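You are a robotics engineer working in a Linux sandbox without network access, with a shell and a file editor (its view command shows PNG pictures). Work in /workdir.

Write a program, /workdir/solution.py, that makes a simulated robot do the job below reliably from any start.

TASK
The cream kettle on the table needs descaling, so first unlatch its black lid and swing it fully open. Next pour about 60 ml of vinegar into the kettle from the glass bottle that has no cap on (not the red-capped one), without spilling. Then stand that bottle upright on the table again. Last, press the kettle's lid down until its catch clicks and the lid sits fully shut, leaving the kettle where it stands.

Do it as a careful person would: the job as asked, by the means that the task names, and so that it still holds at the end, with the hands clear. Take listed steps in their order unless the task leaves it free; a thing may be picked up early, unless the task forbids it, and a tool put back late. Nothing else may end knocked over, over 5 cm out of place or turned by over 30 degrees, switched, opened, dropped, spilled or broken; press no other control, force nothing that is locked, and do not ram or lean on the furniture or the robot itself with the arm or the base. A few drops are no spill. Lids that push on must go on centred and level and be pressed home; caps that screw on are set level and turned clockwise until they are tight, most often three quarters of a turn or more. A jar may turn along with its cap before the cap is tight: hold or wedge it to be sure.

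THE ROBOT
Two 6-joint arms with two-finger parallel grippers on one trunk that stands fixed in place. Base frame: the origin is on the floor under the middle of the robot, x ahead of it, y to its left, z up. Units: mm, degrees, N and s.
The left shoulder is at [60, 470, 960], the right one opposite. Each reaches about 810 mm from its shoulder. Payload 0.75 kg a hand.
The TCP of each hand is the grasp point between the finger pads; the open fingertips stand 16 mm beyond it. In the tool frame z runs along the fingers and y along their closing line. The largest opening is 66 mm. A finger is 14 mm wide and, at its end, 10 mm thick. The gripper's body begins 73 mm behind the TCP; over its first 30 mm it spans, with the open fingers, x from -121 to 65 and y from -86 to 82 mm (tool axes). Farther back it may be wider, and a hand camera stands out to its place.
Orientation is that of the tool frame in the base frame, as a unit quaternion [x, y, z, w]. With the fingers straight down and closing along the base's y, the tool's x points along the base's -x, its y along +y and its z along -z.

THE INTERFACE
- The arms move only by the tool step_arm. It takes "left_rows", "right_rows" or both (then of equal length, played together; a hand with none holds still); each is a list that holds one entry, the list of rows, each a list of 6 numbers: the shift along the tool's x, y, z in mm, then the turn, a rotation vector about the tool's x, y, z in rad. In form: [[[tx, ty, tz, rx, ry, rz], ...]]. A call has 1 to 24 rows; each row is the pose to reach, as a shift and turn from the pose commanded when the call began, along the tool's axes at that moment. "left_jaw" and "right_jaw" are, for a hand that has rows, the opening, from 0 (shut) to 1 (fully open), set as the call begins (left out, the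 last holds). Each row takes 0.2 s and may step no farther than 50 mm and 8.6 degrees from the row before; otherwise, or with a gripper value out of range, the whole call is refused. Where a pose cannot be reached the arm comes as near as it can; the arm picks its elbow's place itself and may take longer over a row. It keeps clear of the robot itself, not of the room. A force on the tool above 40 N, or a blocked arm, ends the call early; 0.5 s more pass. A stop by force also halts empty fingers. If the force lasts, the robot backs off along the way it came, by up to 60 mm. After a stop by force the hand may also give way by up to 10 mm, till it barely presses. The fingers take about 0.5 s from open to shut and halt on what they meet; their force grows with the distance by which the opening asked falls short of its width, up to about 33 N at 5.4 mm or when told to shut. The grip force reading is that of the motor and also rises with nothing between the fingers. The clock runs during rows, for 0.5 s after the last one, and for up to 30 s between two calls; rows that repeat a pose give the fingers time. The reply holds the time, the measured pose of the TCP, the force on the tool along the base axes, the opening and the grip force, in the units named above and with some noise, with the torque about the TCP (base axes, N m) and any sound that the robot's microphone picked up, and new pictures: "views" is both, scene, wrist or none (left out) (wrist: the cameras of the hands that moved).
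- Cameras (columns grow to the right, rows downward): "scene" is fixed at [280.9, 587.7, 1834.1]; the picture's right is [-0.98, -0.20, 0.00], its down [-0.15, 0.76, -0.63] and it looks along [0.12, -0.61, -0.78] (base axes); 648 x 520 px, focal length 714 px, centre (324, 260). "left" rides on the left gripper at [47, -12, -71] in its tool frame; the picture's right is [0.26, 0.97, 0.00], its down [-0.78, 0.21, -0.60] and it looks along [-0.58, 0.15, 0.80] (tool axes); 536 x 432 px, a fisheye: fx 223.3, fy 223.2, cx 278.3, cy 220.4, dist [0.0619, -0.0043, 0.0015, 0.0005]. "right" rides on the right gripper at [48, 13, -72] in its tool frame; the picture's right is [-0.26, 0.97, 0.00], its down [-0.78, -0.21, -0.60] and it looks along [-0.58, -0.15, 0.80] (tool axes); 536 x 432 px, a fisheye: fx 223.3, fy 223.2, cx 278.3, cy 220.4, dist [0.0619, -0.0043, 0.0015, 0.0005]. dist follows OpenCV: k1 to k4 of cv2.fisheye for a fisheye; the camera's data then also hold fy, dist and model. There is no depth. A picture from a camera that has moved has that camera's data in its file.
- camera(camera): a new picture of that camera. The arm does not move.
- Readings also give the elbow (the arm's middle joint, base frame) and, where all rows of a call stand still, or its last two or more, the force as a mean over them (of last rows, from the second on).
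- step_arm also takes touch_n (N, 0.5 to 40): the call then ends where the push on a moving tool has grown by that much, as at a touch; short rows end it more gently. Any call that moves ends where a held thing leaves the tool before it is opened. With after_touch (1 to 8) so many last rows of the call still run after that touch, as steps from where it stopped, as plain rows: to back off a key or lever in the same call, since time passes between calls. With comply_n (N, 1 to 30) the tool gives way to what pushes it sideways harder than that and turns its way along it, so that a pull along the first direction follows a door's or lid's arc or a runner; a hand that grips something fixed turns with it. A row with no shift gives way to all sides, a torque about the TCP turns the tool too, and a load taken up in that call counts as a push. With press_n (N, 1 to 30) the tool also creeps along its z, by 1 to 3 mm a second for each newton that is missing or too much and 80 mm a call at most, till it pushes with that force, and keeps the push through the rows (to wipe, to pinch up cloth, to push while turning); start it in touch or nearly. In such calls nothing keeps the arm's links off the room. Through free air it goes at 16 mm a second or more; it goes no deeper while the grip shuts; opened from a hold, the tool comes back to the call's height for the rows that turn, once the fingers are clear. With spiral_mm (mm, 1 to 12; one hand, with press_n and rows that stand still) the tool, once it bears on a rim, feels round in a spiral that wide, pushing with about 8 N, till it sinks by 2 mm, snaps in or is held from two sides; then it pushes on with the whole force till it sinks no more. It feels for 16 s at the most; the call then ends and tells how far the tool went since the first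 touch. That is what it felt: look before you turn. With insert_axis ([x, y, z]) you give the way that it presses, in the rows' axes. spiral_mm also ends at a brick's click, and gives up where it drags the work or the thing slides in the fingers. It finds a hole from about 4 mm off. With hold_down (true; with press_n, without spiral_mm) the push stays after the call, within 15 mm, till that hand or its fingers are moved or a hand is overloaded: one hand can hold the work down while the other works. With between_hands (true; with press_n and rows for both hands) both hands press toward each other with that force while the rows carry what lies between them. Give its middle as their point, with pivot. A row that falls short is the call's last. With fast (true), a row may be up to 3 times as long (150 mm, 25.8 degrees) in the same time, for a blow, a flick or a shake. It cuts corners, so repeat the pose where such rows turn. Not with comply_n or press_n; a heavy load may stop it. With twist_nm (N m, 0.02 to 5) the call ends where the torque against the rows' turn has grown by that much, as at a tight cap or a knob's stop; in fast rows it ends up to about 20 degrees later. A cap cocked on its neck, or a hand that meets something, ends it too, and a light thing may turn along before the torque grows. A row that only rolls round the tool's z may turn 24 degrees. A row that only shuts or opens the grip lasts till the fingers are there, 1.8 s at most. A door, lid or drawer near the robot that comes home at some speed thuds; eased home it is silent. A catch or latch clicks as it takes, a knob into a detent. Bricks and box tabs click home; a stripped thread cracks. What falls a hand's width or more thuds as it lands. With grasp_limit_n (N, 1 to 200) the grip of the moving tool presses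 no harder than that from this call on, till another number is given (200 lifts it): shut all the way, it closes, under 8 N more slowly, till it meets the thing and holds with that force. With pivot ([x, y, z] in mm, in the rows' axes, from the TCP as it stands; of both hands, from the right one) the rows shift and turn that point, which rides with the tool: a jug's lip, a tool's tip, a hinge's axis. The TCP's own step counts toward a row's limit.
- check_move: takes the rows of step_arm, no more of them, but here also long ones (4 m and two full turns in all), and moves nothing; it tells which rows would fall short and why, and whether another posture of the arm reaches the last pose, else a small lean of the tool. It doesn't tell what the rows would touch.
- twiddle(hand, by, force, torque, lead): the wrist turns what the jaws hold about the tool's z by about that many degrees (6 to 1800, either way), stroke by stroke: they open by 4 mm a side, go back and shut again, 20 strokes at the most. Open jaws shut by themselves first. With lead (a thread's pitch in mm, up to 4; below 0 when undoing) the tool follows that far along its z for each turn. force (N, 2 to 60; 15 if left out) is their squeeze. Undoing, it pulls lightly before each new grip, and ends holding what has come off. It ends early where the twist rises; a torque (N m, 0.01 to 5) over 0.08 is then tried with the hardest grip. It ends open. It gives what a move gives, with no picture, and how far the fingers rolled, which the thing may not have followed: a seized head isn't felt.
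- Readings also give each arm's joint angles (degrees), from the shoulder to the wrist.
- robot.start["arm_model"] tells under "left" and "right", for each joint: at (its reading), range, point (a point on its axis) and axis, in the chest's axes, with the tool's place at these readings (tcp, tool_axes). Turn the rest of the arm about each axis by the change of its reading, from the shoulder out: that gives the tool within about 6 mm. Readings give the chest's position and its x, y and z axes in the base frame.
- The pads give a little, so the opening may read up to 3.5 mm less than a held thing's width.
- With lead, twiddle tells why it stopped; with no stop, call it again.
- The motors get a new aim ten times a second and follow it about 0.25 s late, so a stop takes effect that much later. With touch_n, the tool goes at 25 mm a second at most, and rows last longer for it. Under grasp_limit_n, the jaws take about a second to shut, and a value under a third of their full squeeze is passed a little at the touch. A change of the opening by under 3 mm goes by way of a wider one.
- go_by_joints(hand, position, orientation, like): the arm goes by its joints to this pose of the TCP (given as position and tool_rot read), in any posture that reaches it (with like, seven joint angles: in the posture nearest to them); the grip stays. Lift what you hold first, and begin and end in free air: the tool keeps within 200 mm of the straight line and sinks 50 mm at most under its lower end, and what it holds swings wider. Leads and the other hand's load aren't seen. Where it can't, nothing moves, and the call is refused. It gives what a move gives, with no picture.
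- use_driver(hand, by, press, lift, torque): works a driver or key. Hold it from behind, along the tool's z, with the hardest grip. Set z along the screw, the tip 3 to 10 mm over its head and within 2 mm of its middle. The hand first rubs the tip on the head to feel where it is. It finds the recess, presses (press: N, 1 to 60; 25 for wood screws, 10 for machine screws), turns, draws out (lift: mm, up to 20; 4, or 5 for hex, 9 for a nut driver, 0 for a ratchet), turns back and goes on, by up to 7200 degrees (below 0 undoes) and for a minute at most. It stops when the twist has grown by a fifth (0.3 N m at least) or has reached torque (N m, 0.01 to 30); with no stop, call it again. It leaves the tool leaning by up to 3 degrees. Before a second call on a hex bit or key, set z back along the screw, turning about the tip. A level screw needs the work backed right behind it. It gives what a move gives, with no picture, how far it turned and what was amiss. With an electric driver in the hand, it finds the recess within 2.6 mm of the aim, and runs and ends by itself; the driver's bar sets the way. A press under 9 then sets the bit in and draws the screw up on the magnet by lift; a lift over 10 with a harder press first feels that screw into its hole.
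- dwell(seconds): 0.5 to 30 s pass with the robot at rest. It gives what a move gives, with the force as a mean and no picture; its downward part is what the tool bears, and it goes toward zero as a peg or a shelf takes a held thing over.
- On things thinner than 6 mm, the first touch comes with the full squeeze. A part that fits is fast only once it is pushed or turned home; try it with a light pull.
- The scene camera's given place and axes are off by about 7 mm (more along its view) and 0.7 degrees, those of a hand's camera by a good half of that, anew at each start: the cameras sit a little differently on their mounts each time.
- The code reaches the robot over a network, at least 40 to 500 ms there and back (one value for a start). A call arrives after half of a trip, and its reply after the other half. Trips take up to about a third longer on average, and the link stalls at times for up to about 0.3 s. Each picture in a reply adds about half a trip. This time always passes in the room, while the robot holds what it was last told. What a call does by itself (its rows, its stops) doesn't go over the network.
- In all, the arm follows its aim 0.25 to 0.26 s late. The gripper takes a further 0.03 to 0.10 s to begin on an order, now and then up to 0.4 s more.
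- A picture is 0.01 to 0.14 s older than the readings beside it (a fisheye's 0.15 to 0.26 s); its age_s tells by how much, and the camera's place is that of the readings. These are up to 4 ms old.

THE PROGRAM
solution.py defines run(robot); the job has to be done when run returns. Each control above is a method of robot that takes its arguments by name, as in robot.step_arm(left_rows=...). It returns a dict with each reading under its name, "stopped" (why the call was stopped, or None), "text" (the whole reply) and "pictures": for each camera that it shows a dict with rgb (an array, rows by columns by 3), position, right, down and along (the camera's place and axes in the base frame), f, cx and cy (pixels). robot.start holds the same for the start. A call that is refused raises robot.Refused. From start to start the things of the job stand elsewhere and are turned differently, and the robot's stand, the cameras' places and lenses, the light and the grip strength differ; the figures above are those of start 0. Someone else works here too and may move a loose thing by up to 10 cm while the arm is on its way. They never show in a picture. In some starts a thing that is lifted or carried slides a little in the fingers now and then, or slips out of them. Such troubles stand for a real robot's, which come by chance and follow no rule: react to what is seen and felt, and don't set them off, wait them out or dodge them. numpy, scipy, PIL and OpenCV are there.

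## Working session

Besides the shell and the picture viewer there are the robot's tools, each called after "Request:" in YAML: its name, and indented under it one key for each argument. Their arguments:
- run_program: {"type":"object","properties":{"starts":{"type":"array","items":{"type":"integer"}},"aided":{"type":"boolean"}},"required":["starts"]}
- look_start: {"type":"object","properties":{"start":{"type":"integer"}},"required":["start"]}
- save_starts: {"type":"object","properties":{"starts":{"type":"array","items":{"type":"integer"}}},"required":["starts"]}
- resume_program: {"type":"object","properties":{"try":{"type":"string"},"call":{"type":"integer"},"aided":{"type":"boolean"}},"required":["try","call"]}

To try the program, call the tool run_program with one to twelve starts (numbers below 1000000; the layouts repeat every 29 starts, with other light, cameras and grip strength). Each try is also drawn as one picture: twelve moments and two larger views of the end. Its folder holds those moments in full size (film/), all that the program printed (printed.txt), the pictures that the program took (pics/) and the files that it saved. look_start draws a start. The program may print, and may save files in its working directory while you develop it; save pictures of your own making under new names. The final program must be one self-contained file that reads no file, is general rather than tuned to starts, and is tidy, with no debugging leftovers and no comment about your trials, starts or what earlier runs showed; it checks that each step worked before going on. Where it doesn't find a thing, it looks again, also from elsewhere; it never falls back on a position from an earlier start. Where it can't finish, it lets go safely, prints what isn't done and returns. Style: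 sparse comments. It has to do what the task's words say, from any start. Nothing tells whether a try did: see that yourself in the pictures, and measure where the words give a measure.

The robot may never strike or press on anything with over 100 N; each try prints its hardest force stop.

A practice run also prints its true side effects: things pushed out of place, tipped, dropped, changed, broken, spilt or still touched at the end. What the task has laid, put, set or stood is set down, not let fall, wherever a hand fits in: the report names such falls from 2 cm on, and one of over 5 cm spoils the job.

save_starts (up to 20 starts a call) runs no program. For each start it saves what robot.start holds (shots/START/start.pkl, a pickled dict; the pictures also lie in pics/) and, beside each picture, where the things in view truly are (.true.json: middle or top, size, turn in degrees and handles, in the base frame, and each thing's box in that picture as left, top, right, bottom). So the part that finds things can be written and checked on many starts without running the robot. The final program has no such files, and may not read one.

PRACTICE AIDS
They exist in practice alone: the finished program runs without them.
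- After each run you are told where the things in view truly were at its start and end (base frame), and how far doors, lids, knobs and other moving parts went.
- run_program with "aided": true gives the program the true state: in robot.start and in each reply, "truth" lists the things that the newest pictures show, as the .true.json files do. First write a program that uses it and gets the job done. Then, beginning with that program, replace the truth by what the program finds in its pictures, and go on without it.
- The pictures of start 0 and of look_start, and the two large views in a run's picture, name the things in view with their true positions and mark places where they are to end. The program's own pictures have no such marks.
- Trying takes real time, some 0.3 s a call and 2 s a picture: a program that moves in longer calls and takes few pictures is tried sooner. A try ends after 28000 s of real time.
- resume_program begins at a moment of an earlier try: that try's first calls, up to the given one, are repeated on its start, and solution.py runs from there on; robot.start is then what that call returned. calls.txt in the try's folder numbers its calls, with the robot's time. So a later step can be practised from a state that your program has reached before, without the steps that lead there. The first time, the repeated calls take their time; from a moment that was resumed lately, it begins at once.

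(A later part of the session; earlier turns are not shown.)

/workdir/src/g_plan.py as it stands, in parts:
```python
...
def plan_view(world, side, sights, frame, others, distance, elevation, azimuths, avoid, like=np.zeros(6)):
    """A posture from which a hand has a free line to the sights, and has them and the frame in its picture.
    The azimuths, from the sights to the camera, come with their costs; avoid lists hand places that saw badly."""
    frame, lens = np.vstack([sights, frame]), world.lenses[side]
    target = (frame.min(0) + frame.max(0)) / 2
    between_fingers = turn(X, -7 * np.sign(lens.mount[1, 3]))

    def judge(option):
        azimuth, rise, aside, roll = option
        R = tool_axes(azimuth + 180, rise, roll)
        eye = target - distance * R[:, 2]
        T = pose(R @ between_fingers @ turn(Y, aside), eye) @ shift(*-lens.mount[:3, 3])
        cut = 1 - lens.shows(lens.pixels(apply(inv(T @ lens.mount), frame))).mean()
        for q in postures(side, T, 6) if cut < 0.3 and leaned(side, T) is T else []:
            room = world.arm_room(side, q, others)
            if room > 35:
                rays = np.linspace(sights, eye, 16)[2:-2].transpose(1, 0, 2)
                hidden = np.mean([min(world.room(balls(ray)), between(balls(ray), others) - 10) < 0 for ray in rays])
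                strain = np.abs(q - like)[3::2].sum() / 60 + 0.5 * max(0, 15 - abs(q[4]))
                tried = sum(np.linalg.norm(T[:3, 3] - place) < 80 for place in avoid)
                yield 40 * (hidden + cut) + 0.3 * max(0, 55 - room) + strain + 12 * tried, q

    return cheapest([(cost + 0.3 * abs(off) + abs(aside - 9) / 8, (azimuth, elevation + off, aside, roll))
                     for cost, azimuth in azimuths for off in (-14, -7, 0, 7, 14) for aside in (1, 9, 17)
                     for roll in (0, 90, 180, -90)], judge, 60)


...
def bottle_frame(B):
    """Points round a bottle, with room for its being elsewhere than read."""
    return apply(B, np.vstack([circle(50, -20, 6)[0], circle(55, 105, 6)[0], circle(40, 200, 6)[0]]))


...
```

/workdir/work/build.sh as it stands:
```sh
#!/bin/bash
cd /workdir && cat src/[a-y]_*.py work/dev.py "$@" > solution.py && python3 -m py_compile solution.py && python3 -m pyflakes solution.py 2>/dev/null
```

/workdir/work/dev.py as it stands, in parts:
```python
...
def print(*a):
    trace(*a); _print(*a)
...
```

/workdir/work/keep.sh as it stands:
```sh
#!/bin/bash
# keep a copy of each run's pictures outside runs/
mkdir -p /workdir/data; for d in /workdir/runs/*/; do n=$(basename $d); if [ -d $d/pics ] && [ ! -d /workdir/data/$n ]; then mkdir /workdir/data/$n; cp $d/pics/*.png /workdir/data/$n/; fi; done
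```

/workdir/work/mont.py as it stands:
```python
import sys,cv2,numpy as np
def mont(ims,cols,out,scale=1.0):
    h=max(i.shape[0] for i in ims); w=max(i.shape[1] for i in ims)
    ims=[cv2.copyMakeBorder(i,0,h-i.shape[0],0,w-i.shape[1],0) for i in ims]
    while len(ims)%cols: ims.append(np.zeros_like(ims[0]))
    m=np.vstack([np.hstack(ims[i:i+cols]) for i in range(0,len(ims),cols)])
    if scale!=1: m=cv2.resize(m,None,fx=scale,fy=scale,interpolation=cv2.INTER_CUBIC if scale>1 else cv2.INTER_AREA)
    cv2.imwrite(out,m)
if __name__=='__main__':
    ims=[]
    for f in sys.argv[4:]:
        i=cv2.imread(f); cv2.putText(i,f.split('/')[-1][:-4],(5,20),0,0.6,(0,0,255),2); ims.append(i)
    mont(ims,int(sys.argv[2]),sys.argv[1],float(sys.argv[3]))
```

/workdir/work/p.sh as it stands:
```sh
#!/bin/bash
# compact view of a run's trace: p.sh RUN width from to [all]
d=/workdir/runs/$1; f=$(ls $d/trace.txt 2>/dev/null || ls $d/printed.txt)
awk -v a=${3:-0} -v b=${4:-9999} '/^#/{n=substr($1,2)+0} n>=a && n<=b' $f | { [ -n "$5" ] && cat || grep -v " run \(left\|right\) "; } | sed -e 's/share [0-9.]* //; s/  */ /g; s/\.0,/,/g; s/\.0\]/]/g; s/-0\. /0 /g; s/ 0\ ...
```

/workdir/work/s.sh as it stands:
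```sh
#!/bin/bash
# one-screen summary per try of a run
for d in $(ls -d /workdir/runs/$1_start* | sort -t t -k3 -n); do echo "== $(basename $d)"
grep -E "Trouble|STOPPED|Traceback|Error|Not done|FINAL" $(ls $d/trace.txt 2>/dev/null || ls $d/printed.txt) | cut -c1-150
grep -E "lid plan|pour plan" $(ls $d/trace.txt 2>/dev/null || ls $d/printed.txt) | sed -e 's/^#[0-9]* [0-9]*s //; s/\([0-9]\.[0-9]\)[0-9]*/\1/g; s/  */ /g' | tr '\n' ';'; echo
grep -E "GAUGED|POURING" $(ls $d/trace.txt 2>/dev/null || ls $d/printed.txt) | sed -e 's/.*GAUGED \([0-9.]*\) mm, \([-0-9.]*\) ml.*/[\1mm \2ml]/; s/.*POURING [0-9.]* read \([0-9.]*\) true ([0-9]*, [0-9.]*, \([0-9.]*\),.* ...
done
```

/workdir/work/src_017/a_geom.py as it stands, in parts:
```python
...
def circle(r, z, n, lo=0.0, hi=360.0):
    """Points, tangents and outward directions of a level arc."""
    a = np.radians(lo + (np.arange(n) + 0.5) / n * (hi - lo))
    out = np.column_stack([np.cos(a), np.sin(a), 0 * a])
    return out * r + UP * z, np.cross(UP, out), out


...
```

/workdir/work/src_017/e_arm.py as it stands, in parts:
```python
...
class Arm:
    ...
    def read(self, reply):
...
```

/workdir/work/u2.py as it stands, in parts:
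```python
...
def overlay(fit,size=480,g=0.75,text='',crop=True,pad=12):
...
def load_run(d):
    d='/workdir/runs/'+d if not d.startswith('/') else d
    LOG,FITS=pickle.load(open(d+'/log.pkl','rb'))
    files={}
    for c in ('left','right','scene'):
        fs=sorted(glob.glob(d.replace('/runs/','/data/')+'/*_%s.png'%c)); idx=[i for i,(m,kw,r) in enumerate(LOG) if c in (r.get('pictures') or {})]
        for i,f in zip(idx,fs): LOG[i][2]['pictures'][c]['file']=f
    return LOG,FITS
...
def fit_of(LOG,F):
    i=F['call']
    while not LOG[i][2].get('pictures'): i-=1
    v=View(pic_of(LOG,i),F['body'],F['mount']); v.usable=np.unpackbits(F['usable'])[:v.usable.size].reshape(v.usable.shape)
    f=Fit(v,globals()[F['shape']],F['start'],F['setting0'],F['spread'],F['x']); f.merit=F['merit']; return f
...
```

View /workdir/work/v4.jpg

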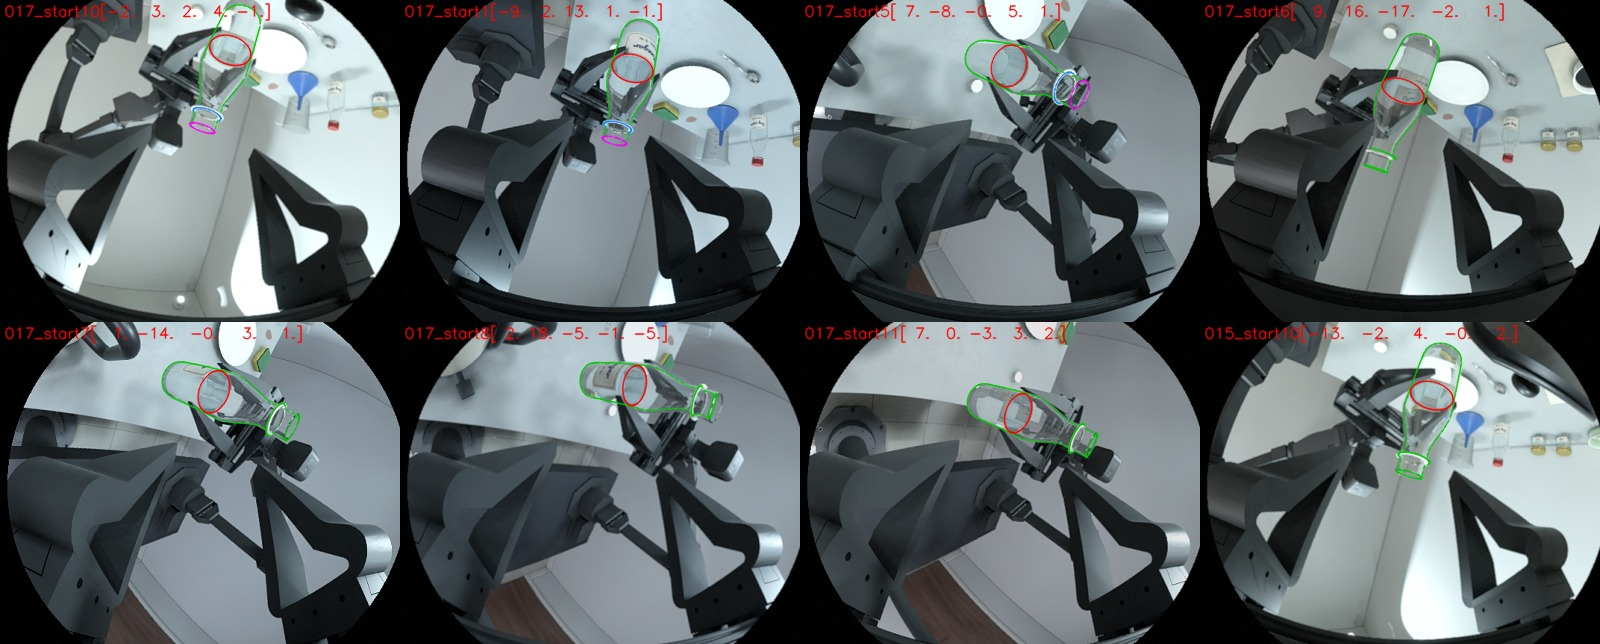

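```bash
cd /workdir; python3 - <<'E'
p='src/g_plan.py'; s=open(p).read()
s=s.replace("for aside in (1, 9, 17)","for aside in (1, 9, 17, 25)").replace("abs(aside - 9) / 8","abs(aside - 11) / 10")
s=s.replace("np.vstack([circle(50, -20, 6)[0], circle(55, 105, 6)[0], circle(40, 200, 6)[0]])","np.vstack([circle(55, -40, 6)[0], circle(55, 105, 6)[0], circle(35, 195, 6)[0]])")
open(p,'w').write(s)
E
work/build.sh
```

```text
(no output)
```

Request:
run_program:
  starts: [4,1,8,10]
  aided: true

```text
start 4: the program ran to its end; ended at 744 s after 264 calls; force stops 0; side effects: none; picture: runs/018_start4/film.png
truly, at the start (base frame, mm): kettle lid middle [395.0, 22.0, 1019.0], turned to -0.0 degrees (shut 0.0, open 82.0); vinegar bottle middle [366.0, -197.0, 911.0], turned 70.0 degrees; kettle middle [404.0, 49.0, 918.0], turned 72.0 degrees; work table top [630.0, 150.0, 820.0], turned -90.0 degrees; lid middle [350.0, -350.0, 828.0], turned -90.0 degrees
truly, at the end (base frame, mm): kettle lid middle [391.0, 26.0, 1019.0], turned to -0.0 degrees (shut 0.0, open 82.0); vinegar bottle middle [367.0, -194.0, 911.0], turned 81.0 degrees; kettle middle [403.0, 52.0, 918.0], turned 67.0 degrees; work table top [630.0, 150.0, 820.0], turned -90.0 degrees; lid middle [350.0, -350.0, 828.0], turned -90.0 degrees
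truly, parts that move: kettle lid turns from 0 (shut) to 82 (open) degrees: -0 at the start, -0 to 82 on the way, -0 at the end; kettle switch turns from 0 (shut) to 14 (open) degrees: -0 at the start, -0 to -0 on the way, 0 at the end; right table drawer slides from 0 (shut) to 320 (open) mm: 0 at the start, 0 to 0 on the way, 0 at the end; left table drawer slides from 0 (shut) to 320 (open) mm: 0 at the start, 0 to 0 on the way, 0 at the end
Trouble: the lid did not stay open
Trouble: the lid is not as it was left
Done; poured about 61 ml.

start 1: the program ran to its end; ended at 600 s after 226 calls; force stops 0; side effects: none; picture: runs/018_start1/film.png
truly, at the start (base frame, mm): kettle lid middle [381.0, 168.0, 1019.0], turned to -0.0 degrees (shut 0.0, open 82.0); vinegar bottle middle [422.0, -151.0, 911.0], turned 135.0 degrees; kettle middle [374.0, 140.0, 918.0], turned -103.0 degrees; work table top [680.0, 200.0, 820.0], turned -90.0 degrees; lid middle [400.0, -300.0, 828.0], turned -90.0 degrees; kettle switch middle [274.0, 139.0, 842.0], turned to -0.0 degrees (shut 0.0, open 14.0)
truly, at the end (base frame, mm): kettle lid middle [379.0, 167.0, 1019.0], turned to -0.0 degrees (shut 0.0, open 82.0); vinegar bottle middle [425.0, -150.0, 911.0], turned 135.0 degrees; kettle middle [373.0, 140.0, 918.0], turned -101.0 degrees; work table top [680.0, 200.0, 820.0], turned -90.0 degrees; lid middle [400.0, -300.0, 828.0], turned -90.0 degrees; kettle switch middle [274.0, 135.0, 842.0], turned to 0.0 degrees (shut 0.0, open 14.0)
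truly, parts that move: kettle lid turns from 0 (shut) to 82 (open) degrees: -0 at the start, -0 to 82 on the way, -0 at the end; kettle switch turns from 0 (shut) to 14 (open) degrees: -0 at the start, -0 to -0 on the way, 0 at the end; right table drawer slides from 0 (shut) to 320 (open) mm: 0 at the start, 0 to 0 on the way, 0 at the end
Trouble: the left arm fell short
Done; poured about 57 ml.

start 8: the program ran to its end; ended at 406 s after 99 calls; force stops 0; side effects: kettle was pushed out of place; picture: runs/018_start8/film.png
truly, at the start (base frame, mm): kettle lid middle [425.0, 63.0, 1019.0], turned to -0.0 degrees (shut 0.0, open 82.0); vinegar bottle middle [469.0, -165.0, 911.0], turned 117.0 degrees; kettle middle [429.0, 35.0, 918.0], turned -82.0 degrees; work table top [680.0, 100.0, 820.0], turned -90.0 degrees; lid middle [400.0, -400.0, 828.0], turned -90.0 degrees
truly, at the end (base frame, mm): kettle lid middle [442.0, -426.0, 1089.0], turned to 81.7 degrees (shut 0.0, open 82.0); vinegar bottle middle [432.0, -501.0, 911.0], turned 129.0 degrees; kettle middle [441.0, -413.0, 930.0], turned -155.0 degrees; work table top [680.0, 100.0, 820.0], turned -90.0 degrees; kettle switch middle [370.0, -334.0, 864.0], turned to 0.0 degrees (shut 0.0, open 14.0); lid middle [392.0, -402.0, 828.0], turned -90.0 degrees
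truly, parts that move: kettle lid turns from 0 (shut) to 82 (open) degrees: -0 at the start, -0 to 81.9 on the way, 81.7 at the end; kettle switch turns from 0 (shut) to 14 (open) degrees: -0 at the start, -0 to -0 on the way, 0 at the end; right table drawer slides from 0 (shut) to 320 (open) mm: 0 at the start, 0 to 0 on the way, 0 at the end
Trouble: the left hand cannot see the lid
Trouble: no free way for the right arm
Trouble: no free way for the right arm
Trouble: no free way for the right arm
Trouble: no free way for the right arm
Trouble: no free way for the right arm
Trouble: no free way for the right arm
Trouble: no free way for the right arm
Not done: opening the lid, pouring (0 ml measured), shutting the lid

start 10: the program ran to its end; ended at 729 s after 255 calls; force stops 0; side effects: none; picture: runs/018_start10/film.png
truly, at the start (base frame, mm): kettle lid middle [359.0, 25.0, 1019.0], turned to -0.0 degrees (shut 0.0, open 82.0); vinegar bottle middle [434.0, -323.0, 911.0], turned -67.0 degrees; kettle middle [373.0, 1.0, 918.0], turned -58.0 degrees; lid middle [350.0, -350.0, 828.0], turned -90.0 degrees
truly, at the end (base frame, mm): kettle lid middle [369.0, 21.0, 1019.0], turned to -0.0 degrees (shut 0.0, open 82.0); vinegar bottle middle [436.0, -322.0, 911.0], turned -67.0 degrees; kettle middle [382.0, -4.0, 918.0], turned -62.0 degrees; lid middle [350.0, -350.0, 828.0], turned -90.0 degrees
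truly, parts that move: kettle lid turns from 0 (shut) to 82 (open) degrees: -0 at the start, -0 to 82 on the way, -0 at the end; kettle switch turns from 0 (shut) to 14 (open) degrees: -0 at the start, -0 to -0 on the way, 0 at the end; right table drawer slides from 0 (shut) to 320 (open) mm: 0 at the start, 0 to 0 on the way, 0 at the end
Trouble: the lid did not stay open
Trouble: the left hand cannot see the vinegar
Done; poured about 58 ml.
```

```bash
cd /workdir; work/keep.sh; work/s.sh 018; work/p.sh 018_start8 210 0 100 | grep -v "FIT track" | head -60
```

```text
== 018_start1
#34 92s STOPPED None [-77.  18.  88.  80.  87. 162.] ["left hand out of reach, approached as far as the arm can: row 1 (row 1: the arm can't take that
#34 92s Trouble: the left arm fell short
#227 599s FINAL scene level 55.0 (0.60) from 81.7: 61 ml
lid plan 9.3 left (80, 30, 180);pour plan (280, -90, 350) [ 73. 26. 59. 41. 23. -43.] 4.8;lid plan 8.8 left (80, 30, 180);
[79.7mm 0.0ml] 84.39(84.5) [74.8mm 10.9ml] 87.35(87.5) [56.2mm 53.3ml] 87.69(87.5) [54.6mm 56.9ml] 
== 018_start4
#43 109s Trouble: the lid did not stay open
#95 292s Trouble: the lid is not as it was left
#265 743s FINAL scene level 56.3 (0.74) from 80.9: 56 ml
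lid plan 12.3 left (300, 20, 180);lid plan 17.6 left (210, 70, 0);lid plan 16.7 left (310, 25, 180);pour plan (180, 90, 240) [ 78. 17. 94. -74. 96. 113.] 18.3;lid plan 17.4 left (210, 70, 0);
[80.9mm 0.0ml] 84.25(80.2) [80.2mm 1.6ml] 87.84(83.5) [79.1mm 4.1ml] 91.46(87.15) [54.2mm 60.5ml] 
== 018_start8
#36 89s Trouble: the left hand cannot see the lid
#62 193s Trouble: no free way for the right arm
#68 240s Trouble: no free way for the right arm
#70 260s Trouble: no free way for the right arm
#72 279s Trouble: no free way for the right arm
#74 300s Trouble: no free way for the right arm
#76 326s Trouble: no free way for the right arm
#78 350s Trouble: no free way for the right arm
#99 405s Not done: opening the lid, pouring (0 ml measured), shutting the lid
#100 405s FINAL scene level 77.4 (0.49) from 79.9: 6 ml
lid plan 15.2 right (90, 20, 180);

== 018_start10
#44 109s Trouble: the lid did not stay open
#93 288s STOPPED None [ 81. -20. 142.   5.   1. -22.] ["right hand out of reach, approached as far as the arm can: row 18 (row 18: the arm can't take 
#117 338s Trouble: the left hand cannot see the vinegar
#256 728s FINAL scene level 54.6 (0.77) from 81.9: 62 ml
lid plan 15.7 right (60, 15, 180);lid plan 19.3 right (140, 70, 180);pour plan (190, -90, 240) [ 84. 32. 69. 95. -42. -85.] 5.2;lid plan 15.9 right (60, 15, 180);
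[79.7mm 0.0ml] 84.12(85.5) [65.8mm 31.7ml] 85.92(87.5) [54.2mm 58.1ml] 
#1 0s STEP locate
#2 0s FIT locate Kettle merit 0.61 support 105 x [-0.1 0.8 0.6 0.1 0.2 -0.2 0.1 -0.2 0 0 ] setting 0.0 lid -0.0 [429, 35, 918] -82.0 0 [469, -165, 911] 0
#2 0s FIT locate Bottle merit 0.71 support 80 x [-0.6 0.3 -1.6 0 0.1 -0.2 -0.2 -2.1 0 -1.1] setting 80.9 lid -0.0 [429, 35, 918] -82.0 0 [469, -165, 911] 0
#2 0s STEP open_lid
#2 0s lid plan 15.293149873744905 right (90, 20, 180)
#6 39s FIT sight Kettle merit 0.48 support 64 x [ 0.5 9.9 6.1 -4.9 1.4 -2.4 3.9 8. 0.2 0 ] setting -0.0 lid -0.0 [429, 35, 918] -82.0 0 [469, -165, 911] 0
#7 39s FIT sight Kettle merit 0.40 support 55 x [ 1.9 -1.1 2.9 -1.2 1.2 -3.8 -9.8 -4.8 0 0 ] setting -0.0 lid -0.0 [429, 35, 918] -82.0 0 [469, -165, 911] 0
#20 62s FIT watch Kettle merit 0.50 support 70 x [ 0.2 0 0.1 -0.2 -0.5 -0.5 0 0 0 -3.3] setting 8.7 lid 9.9 [429, 35, 918] -82.0 0 [469, -165, 911] 0
#20 62s swung 12 seen 8.7 miss [-1. -0.7 -3.9] 23.1 9.9 [[429, 35, 918], -82, 0]
#22 66s FIT watch Kettle merit 0.46 support 64 x [-0.5 0.6 1.2 -0.4 -0.5 0.2 0 0 0 -1.6] setting 22.4 lid 21.7 [428, 35, 918] -82.0 0 [469, -165, 911] 0
#22 66s swung 24 seen 22.4 miss [ 1.7 -2.4 -2.8] 23.1 21.7 [[428, 35, 918], -82, 0]
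#24 69s FIT watch Kettle merit 0.51 support 70 x [ 0.1 -1.3 -1.4 0.2 -0.1 -1.2 0 0 0 -0.7] setting 35.3 lid 33.9 [430, 36, 919] -82.0 1 [469, -165, 911] 0
#24 69s swung 36 seen 35.3 miss [ 2.6 -0.3 -0.6] 23.1 33.9 [[430, 36, 919], -82, 1]
#26 73s FIT watch Kettle merit 0.51 support 67 x [ 0.4 -1.2 -1.4 0.4 0.2 -0.9 0 0 0 -1. ] setting 47.0 lid 45.2 [431, 36, 920] -81.0 1 [469, -165, 911] 0
#26 73s swung 48 seen 47.0 miss [1.3 2.8 0.6] 23.1 45.2 [[431, 36, 920], -81, 1]
#28 76s FIT watch Kettle merit 0.48 support 62 x [ 0 0 -0.6 -0.6 0 0.2 0 0 0 -5.5] setting 54.5 lid 53.1 [431, 35, 918] -80.0 0 [469, -165, 911] 0
#28 76s swung 60 seen 54.5 miss [-4.6 1.2 -0.4] 23.2 53.1 [[431, 35, 918], -80, 0]
#30 79s FIT watch Kettle merit 0.48 support 61 x [-0.3 0.3 0 -0.3 -0.5 -0.5 0 0 0 -4. ] setting 68.0 lid 65.7 [431, 35, 918] -80.0 0 [469, -165, 911] 0
#30 79s swung 72 seen 68.0 miss [-0.8 0.9 0.6] 23.2 65.7 [[431, 35, 918], -80, 0]
#32 83s FIT watch Kettle merit 0.49 support 66 x [-1.8 0.9 1.3 -0.1 -0.3 0.9 0 0 0 -1.6] setting 80.4 lid 76.3 [430, 33, 918] -81.0 0 [469, -165, 911] 0
#32 83s swung 84 seen 80.4 miss [ 5.3 -0.6 -1. ] 23.2 76.3 [[430, 33, 918], -81, 0]
#36 89s FIT watch Kettle merit 0.15 support 19 x [-1.9 -2.4 -0.1 0.3 0.2 -0.2 0 0 0 0.5] setting 0.5 lid 81.8 [398, -2, 918] -113.0 0 [469, -165, 911] 0
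#36 89s Trouble: the left hand cannot see the lid
#36 89s STEP recover
#39 103s STEP locate
#40 103s FIT locate Kettle merit 0.32 support 63 x [-0.1 -1.1 -4.3 0.4 -0.1 0.2 0 -0.1 7.4 0 ] setting -0.0 lid 81.7 [432, -412, 932] -156.0 9 [433, -502, 911] 0
#40 103s FIT locate Bottle merit 0.47 support 53 x [-0.2 0.3 0.1 0 0.1 -0.1 -0.1 -0.7 0 -2.1] setting 79.9 lid 81.7 [432, -412, 932] -156.0 9 [433, -502, 911] 0
#42 124s FIT locate Kettle merit 0.20 support 15 x [ 0.1 -0.1 0.5 -1.3 -0.4 0.6 0 0 0 0 ] setting 82.0 lid 81.7 [434, -412, 932] -156.0 9 [433, -502, 911] 0
#45 145s FIT locate Kettle merit 0.42 support 93 x [26.9 23.8 30.4 5.2 -2.4 -5.8 5.7 -3.3 -2.1 0 ] setting 82.0 lid 81.7 [435, -412, 931] -156.0 8 [433, -502, 911] 0
#46 168s STEP take_bottle
#48 173s FIT sight Bottle merit 0.61 support 68 x [-0.8 1.1 3.9 -0.4 0.5 0 1. -9.7 0 0 ] setting 82.0 lid 81.7 [437, -412, 931] -156.0 8 [433, -502, 911] 0
#60 189s FIT load Bottle merit 0.59 support 46 x [-1.2 0 0 0 0.4 0 0 0 0 0 ] setting -1.0 lid 81.7 [438, -412, 931] -156.0 8 [432, -501, 912] 0
#62 193s FIT load Bottle merit 0.61 support 48 x [ 0 0 0 0 0 0 0 0 0 0.] setting -1.0 lid 81.7 [438, -412, 931] -156.0 8 [430, -501, 978] 1
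#62 193s slid [0 0 -0.1 0 0.2 0 ] in all [0 0 0 0 0 0.] 57.3
#62 193s STEP gauge
#62 193s Trouble: no free way for the right arm
#62 193s STEP recover
#63 200s STEP locate
#64 200s FIT locate Kettle merit 0.33 support 73 x [ 1.7 -0.1 1.7 0.1 -0.2 0.6 0.6 0.9 4.2 0 ] setting 82.0 lid 81.6 [439, -413, 931] -155.0 8 [431, -502, 980] 1
#66 223s FIT locate Kettle merit 0.17 support 26 x [ 1. 0.2 4.3 0 0.5 0.3 -0.2 0.1 0.6 0 ] setting 0.0 lid 81.7 [440, -414, 930] -155.0 8 [431, -502, 983] 1
#68 240s FIT locate Kettle merit 0.37 support 82 x [ 0.6 0.1 1. 0.1 -0.6 0.8 0.2 0.3 0 0 ] setting 82.0 lid 81.7 [440, -414, 930] -155.0 8 [430, -501, 985] 1
#68 240s STEP gauge
#68 240s Trouble: no free way for the right arm
#68 240s STEP recover
#69 260s STEP locate
#70 260s FIT locate Kettle merit 0.37 support 83 x [ 0.7 0.2 0.6 0.1 -0.6 0.8 0.3 0.3 0 0 ] setting 82.0 lid 81.7 [440, -414, 930] -155.0 8 [430, -501, 986] 2
#70 260s STEP gauge
#70 260s Trouble: no free way for the right arm
#70 260s STEP recover
#71 279s STEP locate
#72 279s FIT locate Kettle merit 0.37 support 84 x [ 0.7 0.1 0.7 0.1 -0.6 0.8 0.3 0.3 -0.1 0 ] setting 82.0 lid 81.7 [440, -414, 930] -155.0 8 [430, -501, 986] 2
#72 279s STEP gauge
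#72 279s Trouble: no free way for the right arm
#72 279s STEP recover
#73 300s STEP locate
#74 300s FIT locate Kettle merit 0.37 support 84 x [ 0.7 0.2 0.7 0.1 -0.6 0.8 0.3 0.3 -0.1 0 ] setting 82.0 lid 81.7 [440, -414, 930] -155.0 8 [430, -501, 987] 2
#74 300s STEP gauge
#74 300s Trouble: no free way for the right arm
#74 300s STEP recover
#75 326s STEP locate
```

View /workdir/runs/018_start8/film.png

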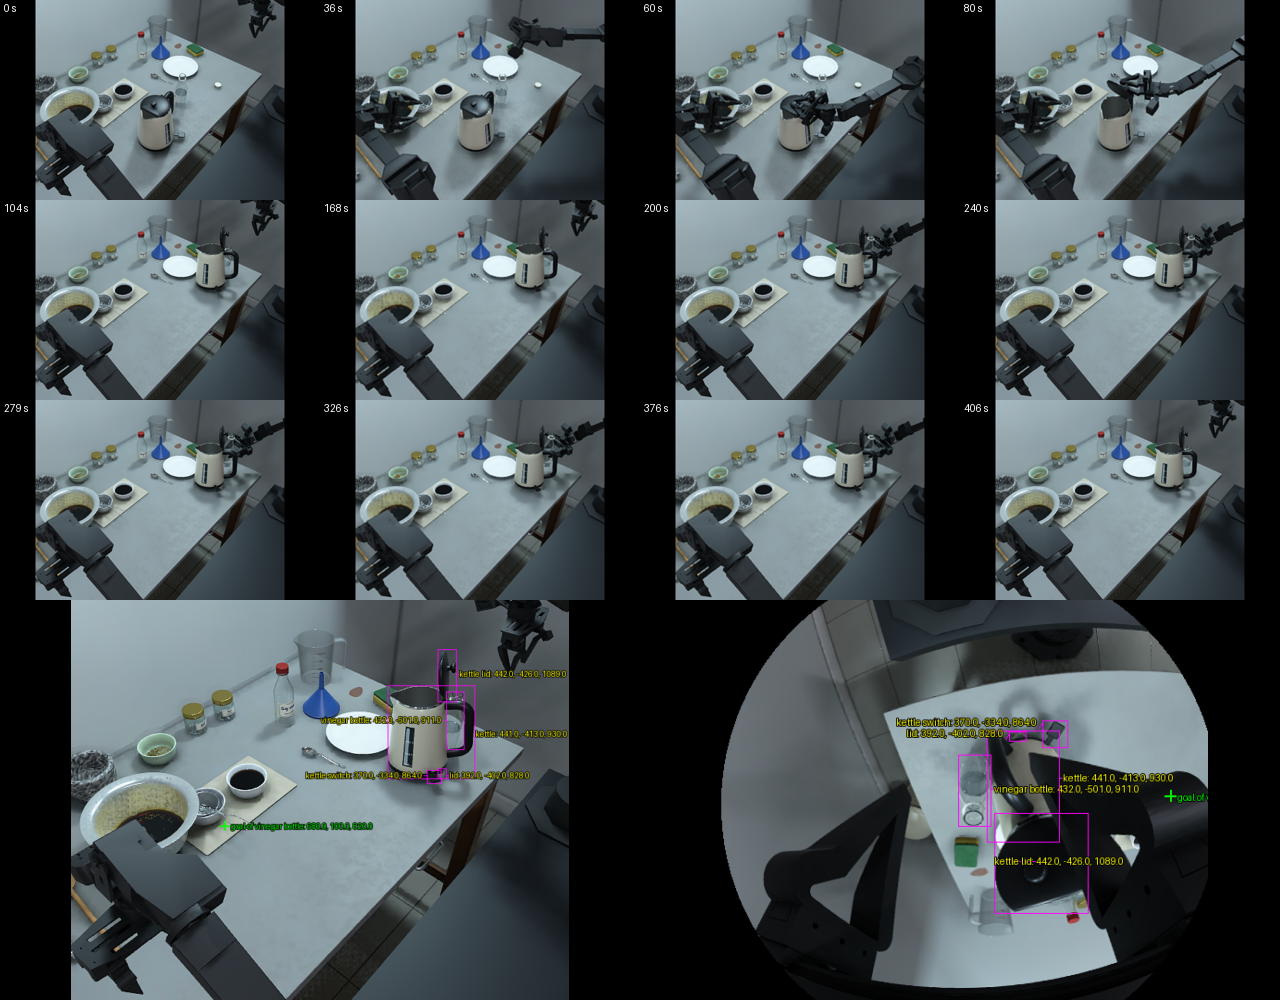

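```bash
cd /workdir/work; ./p.sh 018_start8 260 30 39 all; cat > v6.py <<'E'
from u2 import *
run=sys.argv[1]; a,b=int(sys.argv[2]),int(sys.argv[3]); size=int(sys.argv[4]) if len(sys.argv)>4 else 500
LOG,FITS=load_run(run); ims=[]
for F in FITS:
    if a<=F['call']+1<=b:
        im=overlay(fit_of(LOG,F),size,pad=45,text='%d %s %.2f %.1f'%(F['call']+1,F['tag'],F['merit'],F['setting0']+F['x'][9]))
        ims.append(cv2.copyMakeBorder(im,0,size-im.shape[0],0,size-im.shape[1],0))
n=1600//size; ims+=[ims[0]*0]*(-len(ims)%n)
cv2.imwrite('v4.jpg',np.vstack([np.hstack(ims[i:i+n]) for i in range(0,len(ims),n)]),[1,92])
E
python3 v6.py 018_start8 22 36 530
```

```text
#30 79s FIT watch Kettle merit 0.48 support 61 x [-0.3 0.3 0 -0.3 -0.5 -0.5 0 0 0 -4. ] setting 68.0 lid 65.7 [431, 35, 918] -80.0 0 [469, -165, 911] 0
#30 79s swung 72 seen 68.0 miss [-0.8 0.9 0.6] 23.2 65.7 [[431, 35, 918], -80, 0]
#31 83s run right 7 at [ 421.9 -7.4 1093.5] err [ 2.2 0.4 -5.7] q [ 63. 16. 100. -122. 40. 39.] trim [ 0 -1.2 -0.4 -0.4 0.2 0.7] F [11.9 20. -9. ] open 23.2
#32 83s FIT watch Kettle merit 0.49 support 66 x [-1.8 0.9 1.3 -0.1 -0.3 0.9 0 0 0 -1.6] setting 80.4 lid 76.3 [430, 33, 918] -81.0 0 [469, -165, 911] 0
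#32 83s swung 84 seen 80.4 miss [ 5.3 -0.6 -1. ] 23.2 76.3 [[430, 33, 918], -81, 0]
#34 88s run right 3 at [ 391. -28.6 1105.7] err [ 1.5 -1.6 -0.3] q [ 66. 10. 107. -121. 44. 40.] trim [ 0.1 -1.2 -0.4 -0.5 0.2 0.5] F [11.3 18.1 -8.4] open 48.6
#35 89s run right 3 at [ 361.1 -45.7 1104.5] err [ 0.6 0 -1.6] q [ 69. 5. 114. -120. 47. 40.] trim [ 0.2 -1.3 -0.5 -0.3 0.2 0.5] F [10.6 17.6 -7.7] open 48.6
#36 89s FIT watch Kettle merit 0.15 support 19 x [-1.9 -2.4 -0.1 0.3 0.2 -0.2 0 0 0 0.5] setting 0.5 lid 81.8 [398, -2, 918] -113.0 0 [469, -165, 911] 0
#36 89s Trouble: the left hand cannot see the lid
#36 89s STEP recover
#38 98s run right 22 at [ 295.9 -469.7 1165.4] err [-4.9 -0.2 7.1] q [ 0 -21. 90. 0 109. 0.] trim [ 0.1 -0.6 -0.3 -0.2 0.1 0.4] F [ 2. 2.3 -9.3] open 47.9
#39 103s run left 19 at [ 301.7 468.7 1156.4] err [ 0.9 -1. -2. ] q [ 0 -19. 91. 0 109. 0.] trim [-0.2 0.1 0 0.2 0 -0.1] F [ 9.7 -1.8 6.4] open 65.9
#39 103s STEP locate
```

View /workdir/work/v4.jpg

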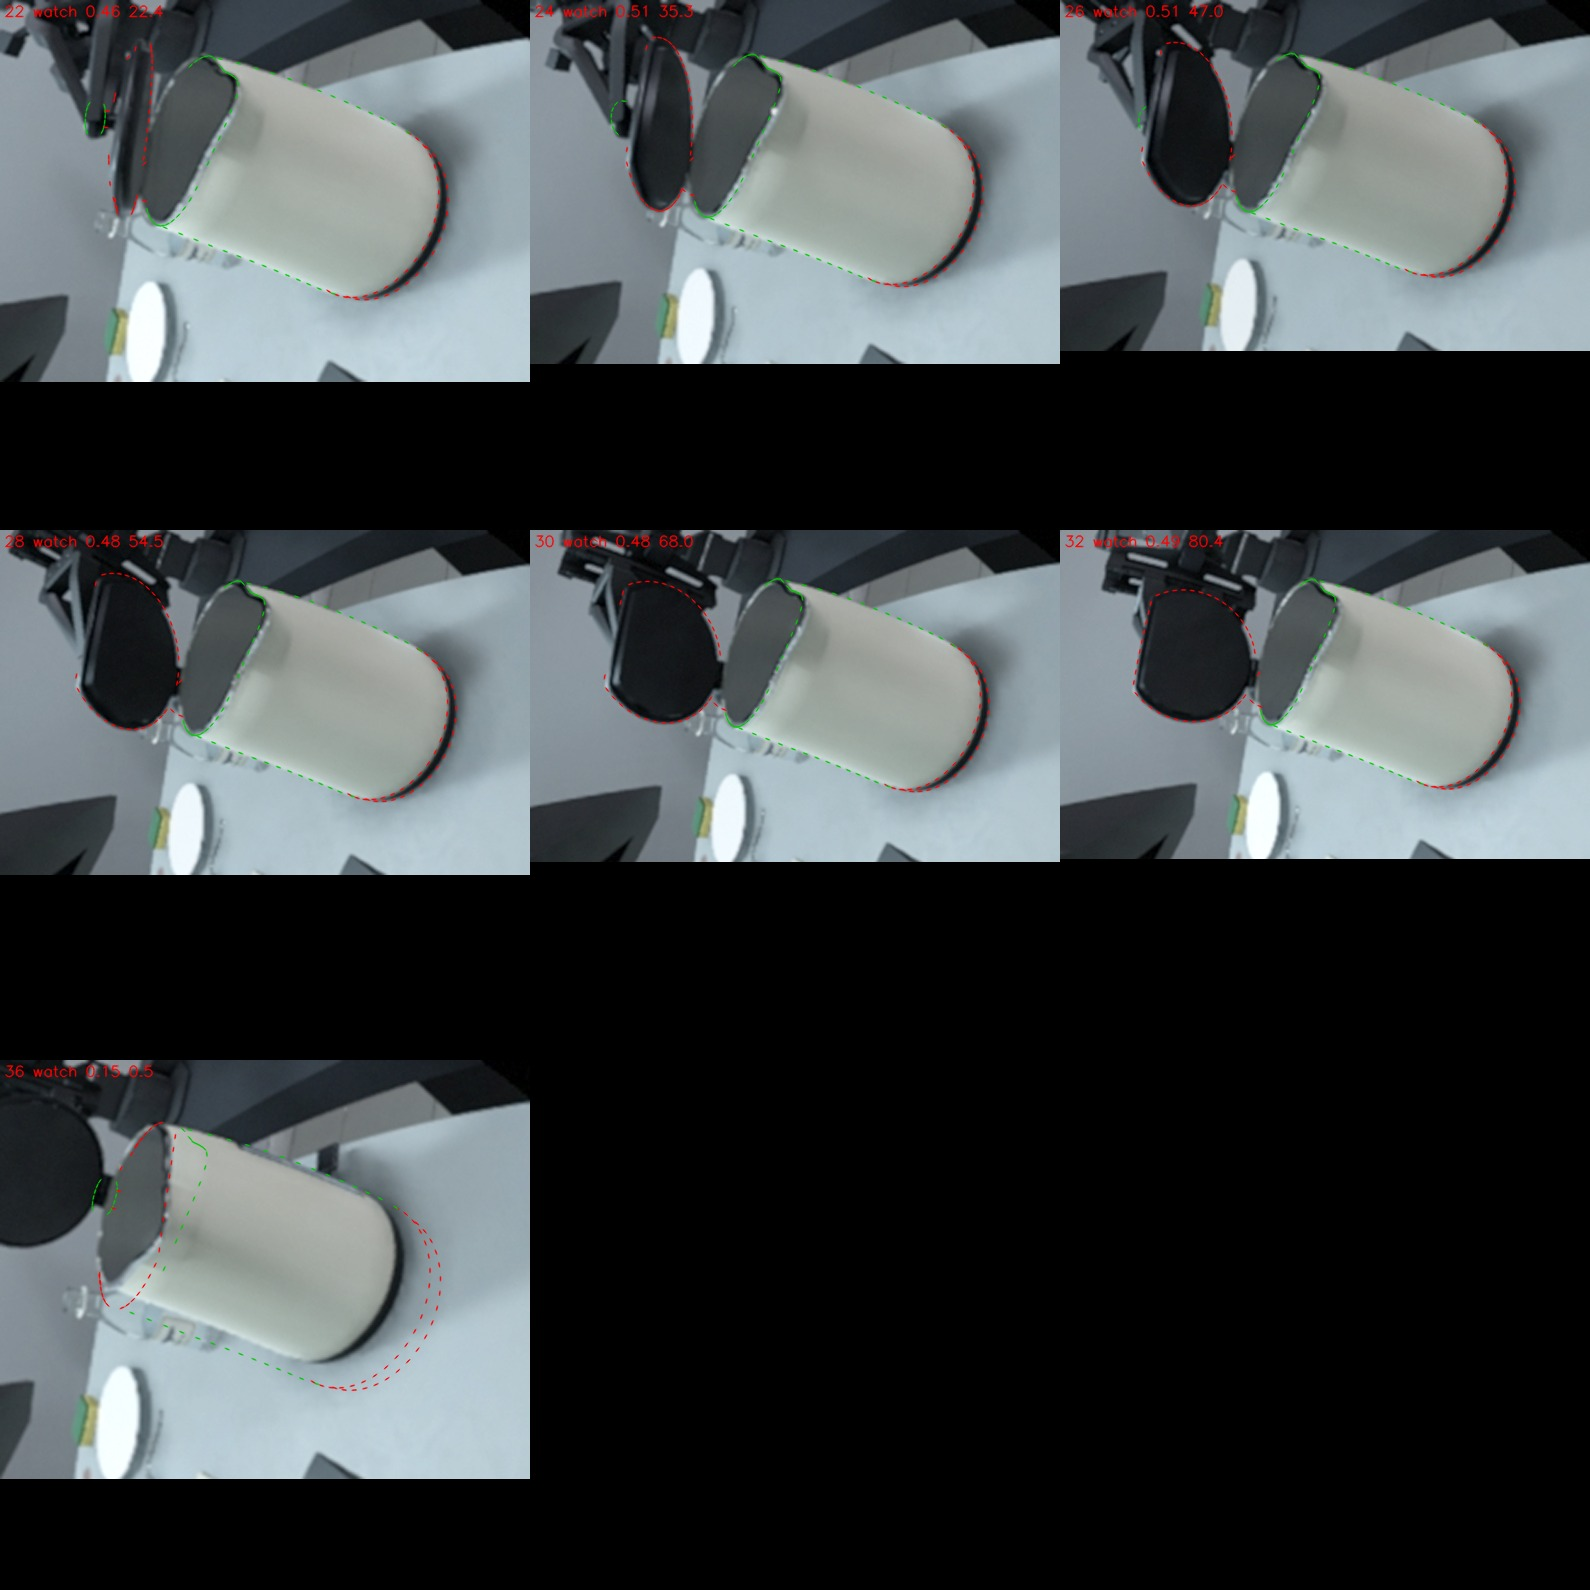

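```bash
cd /workdir; sed -n 28,38p runs/018_start8/calls.txt | cut -c1-160; cp solution.py work/solution_018.py; cat > solution.py <<'E'
import cv2, numpy as np
def run(robot):
    ims=[]
    def shots(r):
        for c in ('right','left','scene'):
            im=robot.camera(camera=c)['pictures'][c]['rgb'][...,::-1]
            im=(255*(im/255.)**.6).astype(np.uint8)
            ims.append(cv2.resize(im[120:320,250:500],(536,432),interpolation=cv2.INTER_CUBIC) if c=='scene' else im)
        print(r.get('right_position'), r.get('right_opening'), r.get('right_wrist_force'), [(t['name'],t.get('centre'),t.get('yaw'),t.get('now')) for t in robot.camera(camera='scene').get('truth') if 'kettle' in t['name']])
    shots({})
    shots(robot.step_arm(right_rows=[[[0]*6]*5], right_jaw=48/66, grasp_limit_n=200))
    for k in range(2):
        shots(robot.step_arm(right_rows=[[[0,0,-8*i,0,0,0] for i in (1,2,3,3)]]))
    cv2.imwrite('diag.jpg',np.vstack([np.hstack(ims[i:i+3]) for i in range(0,len(ims),3)]))
E
```

```text
28 79.9 s step_arm
29 80.0 s camera
30 83.5 s step_arm
31 83.7 s camera
32 86.7 s step_arm
33 88.2 s step_arm
34 89.6 s step_arm
35 89.8 s camera
36 97.0 s step_arm
37 98.9 s step_arm
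38 103.9 s step_arm
```

Request:
resume_program:
  try: "018_start8"
  call: 31
  aided: true

```text
start 8: the program ran to its end; ended at 92 s after 19 calls; force stops 0; side effects: none; picture: runs/019_start8/film.png
truly, at the start (base frame, mm): kettle lid middle [425.0, 63.0, 1019.0], turned to -0.0 degrees (shut 0.0, open 82.0); vinegar bottle middle [469.0, -165.0, 911.0], turned 117.0 degrees; kettle middle [429.0, 35.0, 918.0], turned -82.0 degrees; work table top [680.0, 100.0, 820.0], turned -90.0 degrees; lid middle [400.0, -400.0, 828.0], turned -90.0 degrees
truly, at the end (base frame, mm): kettle lid middle [433.0, 11.0, 1076.0], turned to 81.7 degrees (shut 0.0, open 82.0); vinegar bottle middle [469.0, -165.0, 911.0], turned 117.0 degrees; kettle middle [429.0, 33.0, 918.0], turned -82.0 degrees; work table top [680.0, 100.0, 820.0], turned -90.0 degrees; kettle switch middle [337.0, -4.0, 842.0], turned to 0.0 degrees (shut 0.0, open 14.0); aluminium pot middle [758.0, 247.0, 876.0], turned 92.0 degrees; steel strainer middle [687.0, 105.0, 851.0], turned -173.0 degrees; small bowl middle [736.0, 105.0, 845.0], turned 92.0 degrees; wooden spoon middle [710.0, 445.0, 828.0], turned -4.0 degrees; chopping board middle [728.0, 35.0, 822.0], turned 92.0 degrees; small bowl middle [726.0, -26.0, 845.0], turned 92.0 degrees; sauce ladle middle [720.0, 520.0, 850.0], turned 7.0 degrees; right table drawer middle [471.0, -215.0, 721.0], slid to 0.0 (shut 0.0, open 320.0)
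truly, parts that move: kettle lid turns from 0 (shut) to 82 (open) degrees: -0 at the start, -0 to 81.7 on the way, 81.7 at the end; kettle switch turns from 0 (shut) to 14 (open) degrees: -0 at the start, -0 to -0 on the way, 0 at the end; right table drawer slides from 0 (shut) to 320 (open) mm: 0 at the start, 0 to 0 on the way, 0 at the end
None None None [('kettle lid', [433.0, 17.0, 1075.0], None, 76.5), ('kettle', [430.0, 33.0, 918.0], -82.0, None), ('kettle switch', [338.0, -5.0, 842.0], None, 0.0)]
[420.0, -9.8, 1105.3] 48.8 [6.5, 8.9, -5.6] [('kettle lid', [433.0, 14.0, 1076.0], None, 79.7), ('kettle', [430.0, 33.0, 918.0], -82.0, None), ('kettle switch', [338.0, -5.0, 842.0], None, 0.0)]
[399.1, -21.6, 1110.4] 48.3 [8.4, 16.2, -1.9] [('kettle lid', [433.0, 11.0, 1076.0], None, 81.7), ('kettle', [429.0, 33.0, 918.0], -82.0, None), ('kettle switch', [337.0, -4.0, 842.0], None, 0.0)]
[377.3, -33.0, 1111.6] 48.3 [8.2, 15.3, -2.0] [('kettle lid', [433.0, 11.0, 1076.0], None, 81.7), ('kettle', [429.0, 33.0, 918.0], -82.0, None), ('kettle switch', [337.0, -4.0, 842.0], None, 0.0)]
```

View /workdir/runs/019_start8/diag.jpg

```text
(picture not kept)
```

```bash
cd /workdir; cat > solution.py <<'E'
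import cv2, numpy as np
def run(robot):
    ims=[]
    for c in ('right','left','scene'):
        im=robot.camera(camera=c)['pictures'][c]['rgb'][...,::-1]
        im=(255*(im/255.)**.6).astype(np.uint8)
        ims.append(cv2.resize(im[140:340,270:520] if c=='scene' else im[100:360,120:440] if c=='right' else im[0:200,100:350],(800,640),interpolation=cv2.INTER_CUBIC))
    cv2.imwrite('diag.jpg',np.hstack([ims[0],ims[2]]))
E
```

```text
(no output)
```

Request:
resume_program:
  try: "018_start8"
  call: 34
  aided: true

```text
start 8: the program ran to its end; ended at 90 s after 3 calls; force stops 0; side effects: kettle was pushed out of place; kettle lid is still touched; picture: runs/020_start8/film.png
truly, at the start (base frame, mm): kettle lid middle [425.0, 63.0, 1019.0], turned to -0.0 degrees (shut 0.0, open 82.0); vinegar bottle middle [469.0, -165.0, 911.0], turned 117.0 degrees; kettle middle [429.0, 35.0, 918.0], turned -82.0 degrees; work table top [680.0, 100.0, 820.0], turned -90.0 degrees; lid middle [400.0, -400.0, 828.0], turned -90.0 degrees
truly, at the end (base frame, mm): kettle lid middle [390.0, -22.0, 1076.0], turned to 82.0 degrees (shut 0.0, open 82.0); vinegar bottle middle [469.0, -165.0, 911.0], turned 117.0 degrees; kettle middle [398.0, -2.0, 918.0], turned -114.0 degrees; work table top [680.0, 100.0, 820.0], turned -90.0 degrees; kettle switch middle [300.0, 14.0, 842.0], turned to 0.0 degrees (shut 0.0, open 14.0); aluminium pot middle [758.0, 247.0, 876.0], turned 92.0 degrees; steel strainer middle [687.0, 105.0, 851.0], turned -173.0 degrees; small bowl middle [736.0, 105.0, 845.0], turned 92.0 degrees; wooden spoon middle [710.0, 445.0, 828.0], turned -4.0 degrees; chopping board middle [728.0, 35.0, 822.0], turned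 92.0 degrees; small bowl middle [726.0, -26.0, 845.0], turned 92.0 degrees; sauce ladle middle [720.0, 520.0, 850.0], turned 7.0 degrees; right table drawer middle [471.0, -215.0, 721.0], slid to 0.0 (shut 0.0, open 320.0)
truly, parts that move: kettle lid turns from 0 (shut) to 82 (open) degrees: -0 at the start, -0 to 82 on the way, 82 at the end; kettle switch turns from 0 (shut) to 14 (open) degrees: 0 at the start, 0 to 0 on the way, 0 at the end; right table drawer slides from 0 (shut) to 320 (open) mm: 0 at the start, 0 to 0 on the way, 0 at the end
```

View /workdir/runs/020_start8/diag.jpg

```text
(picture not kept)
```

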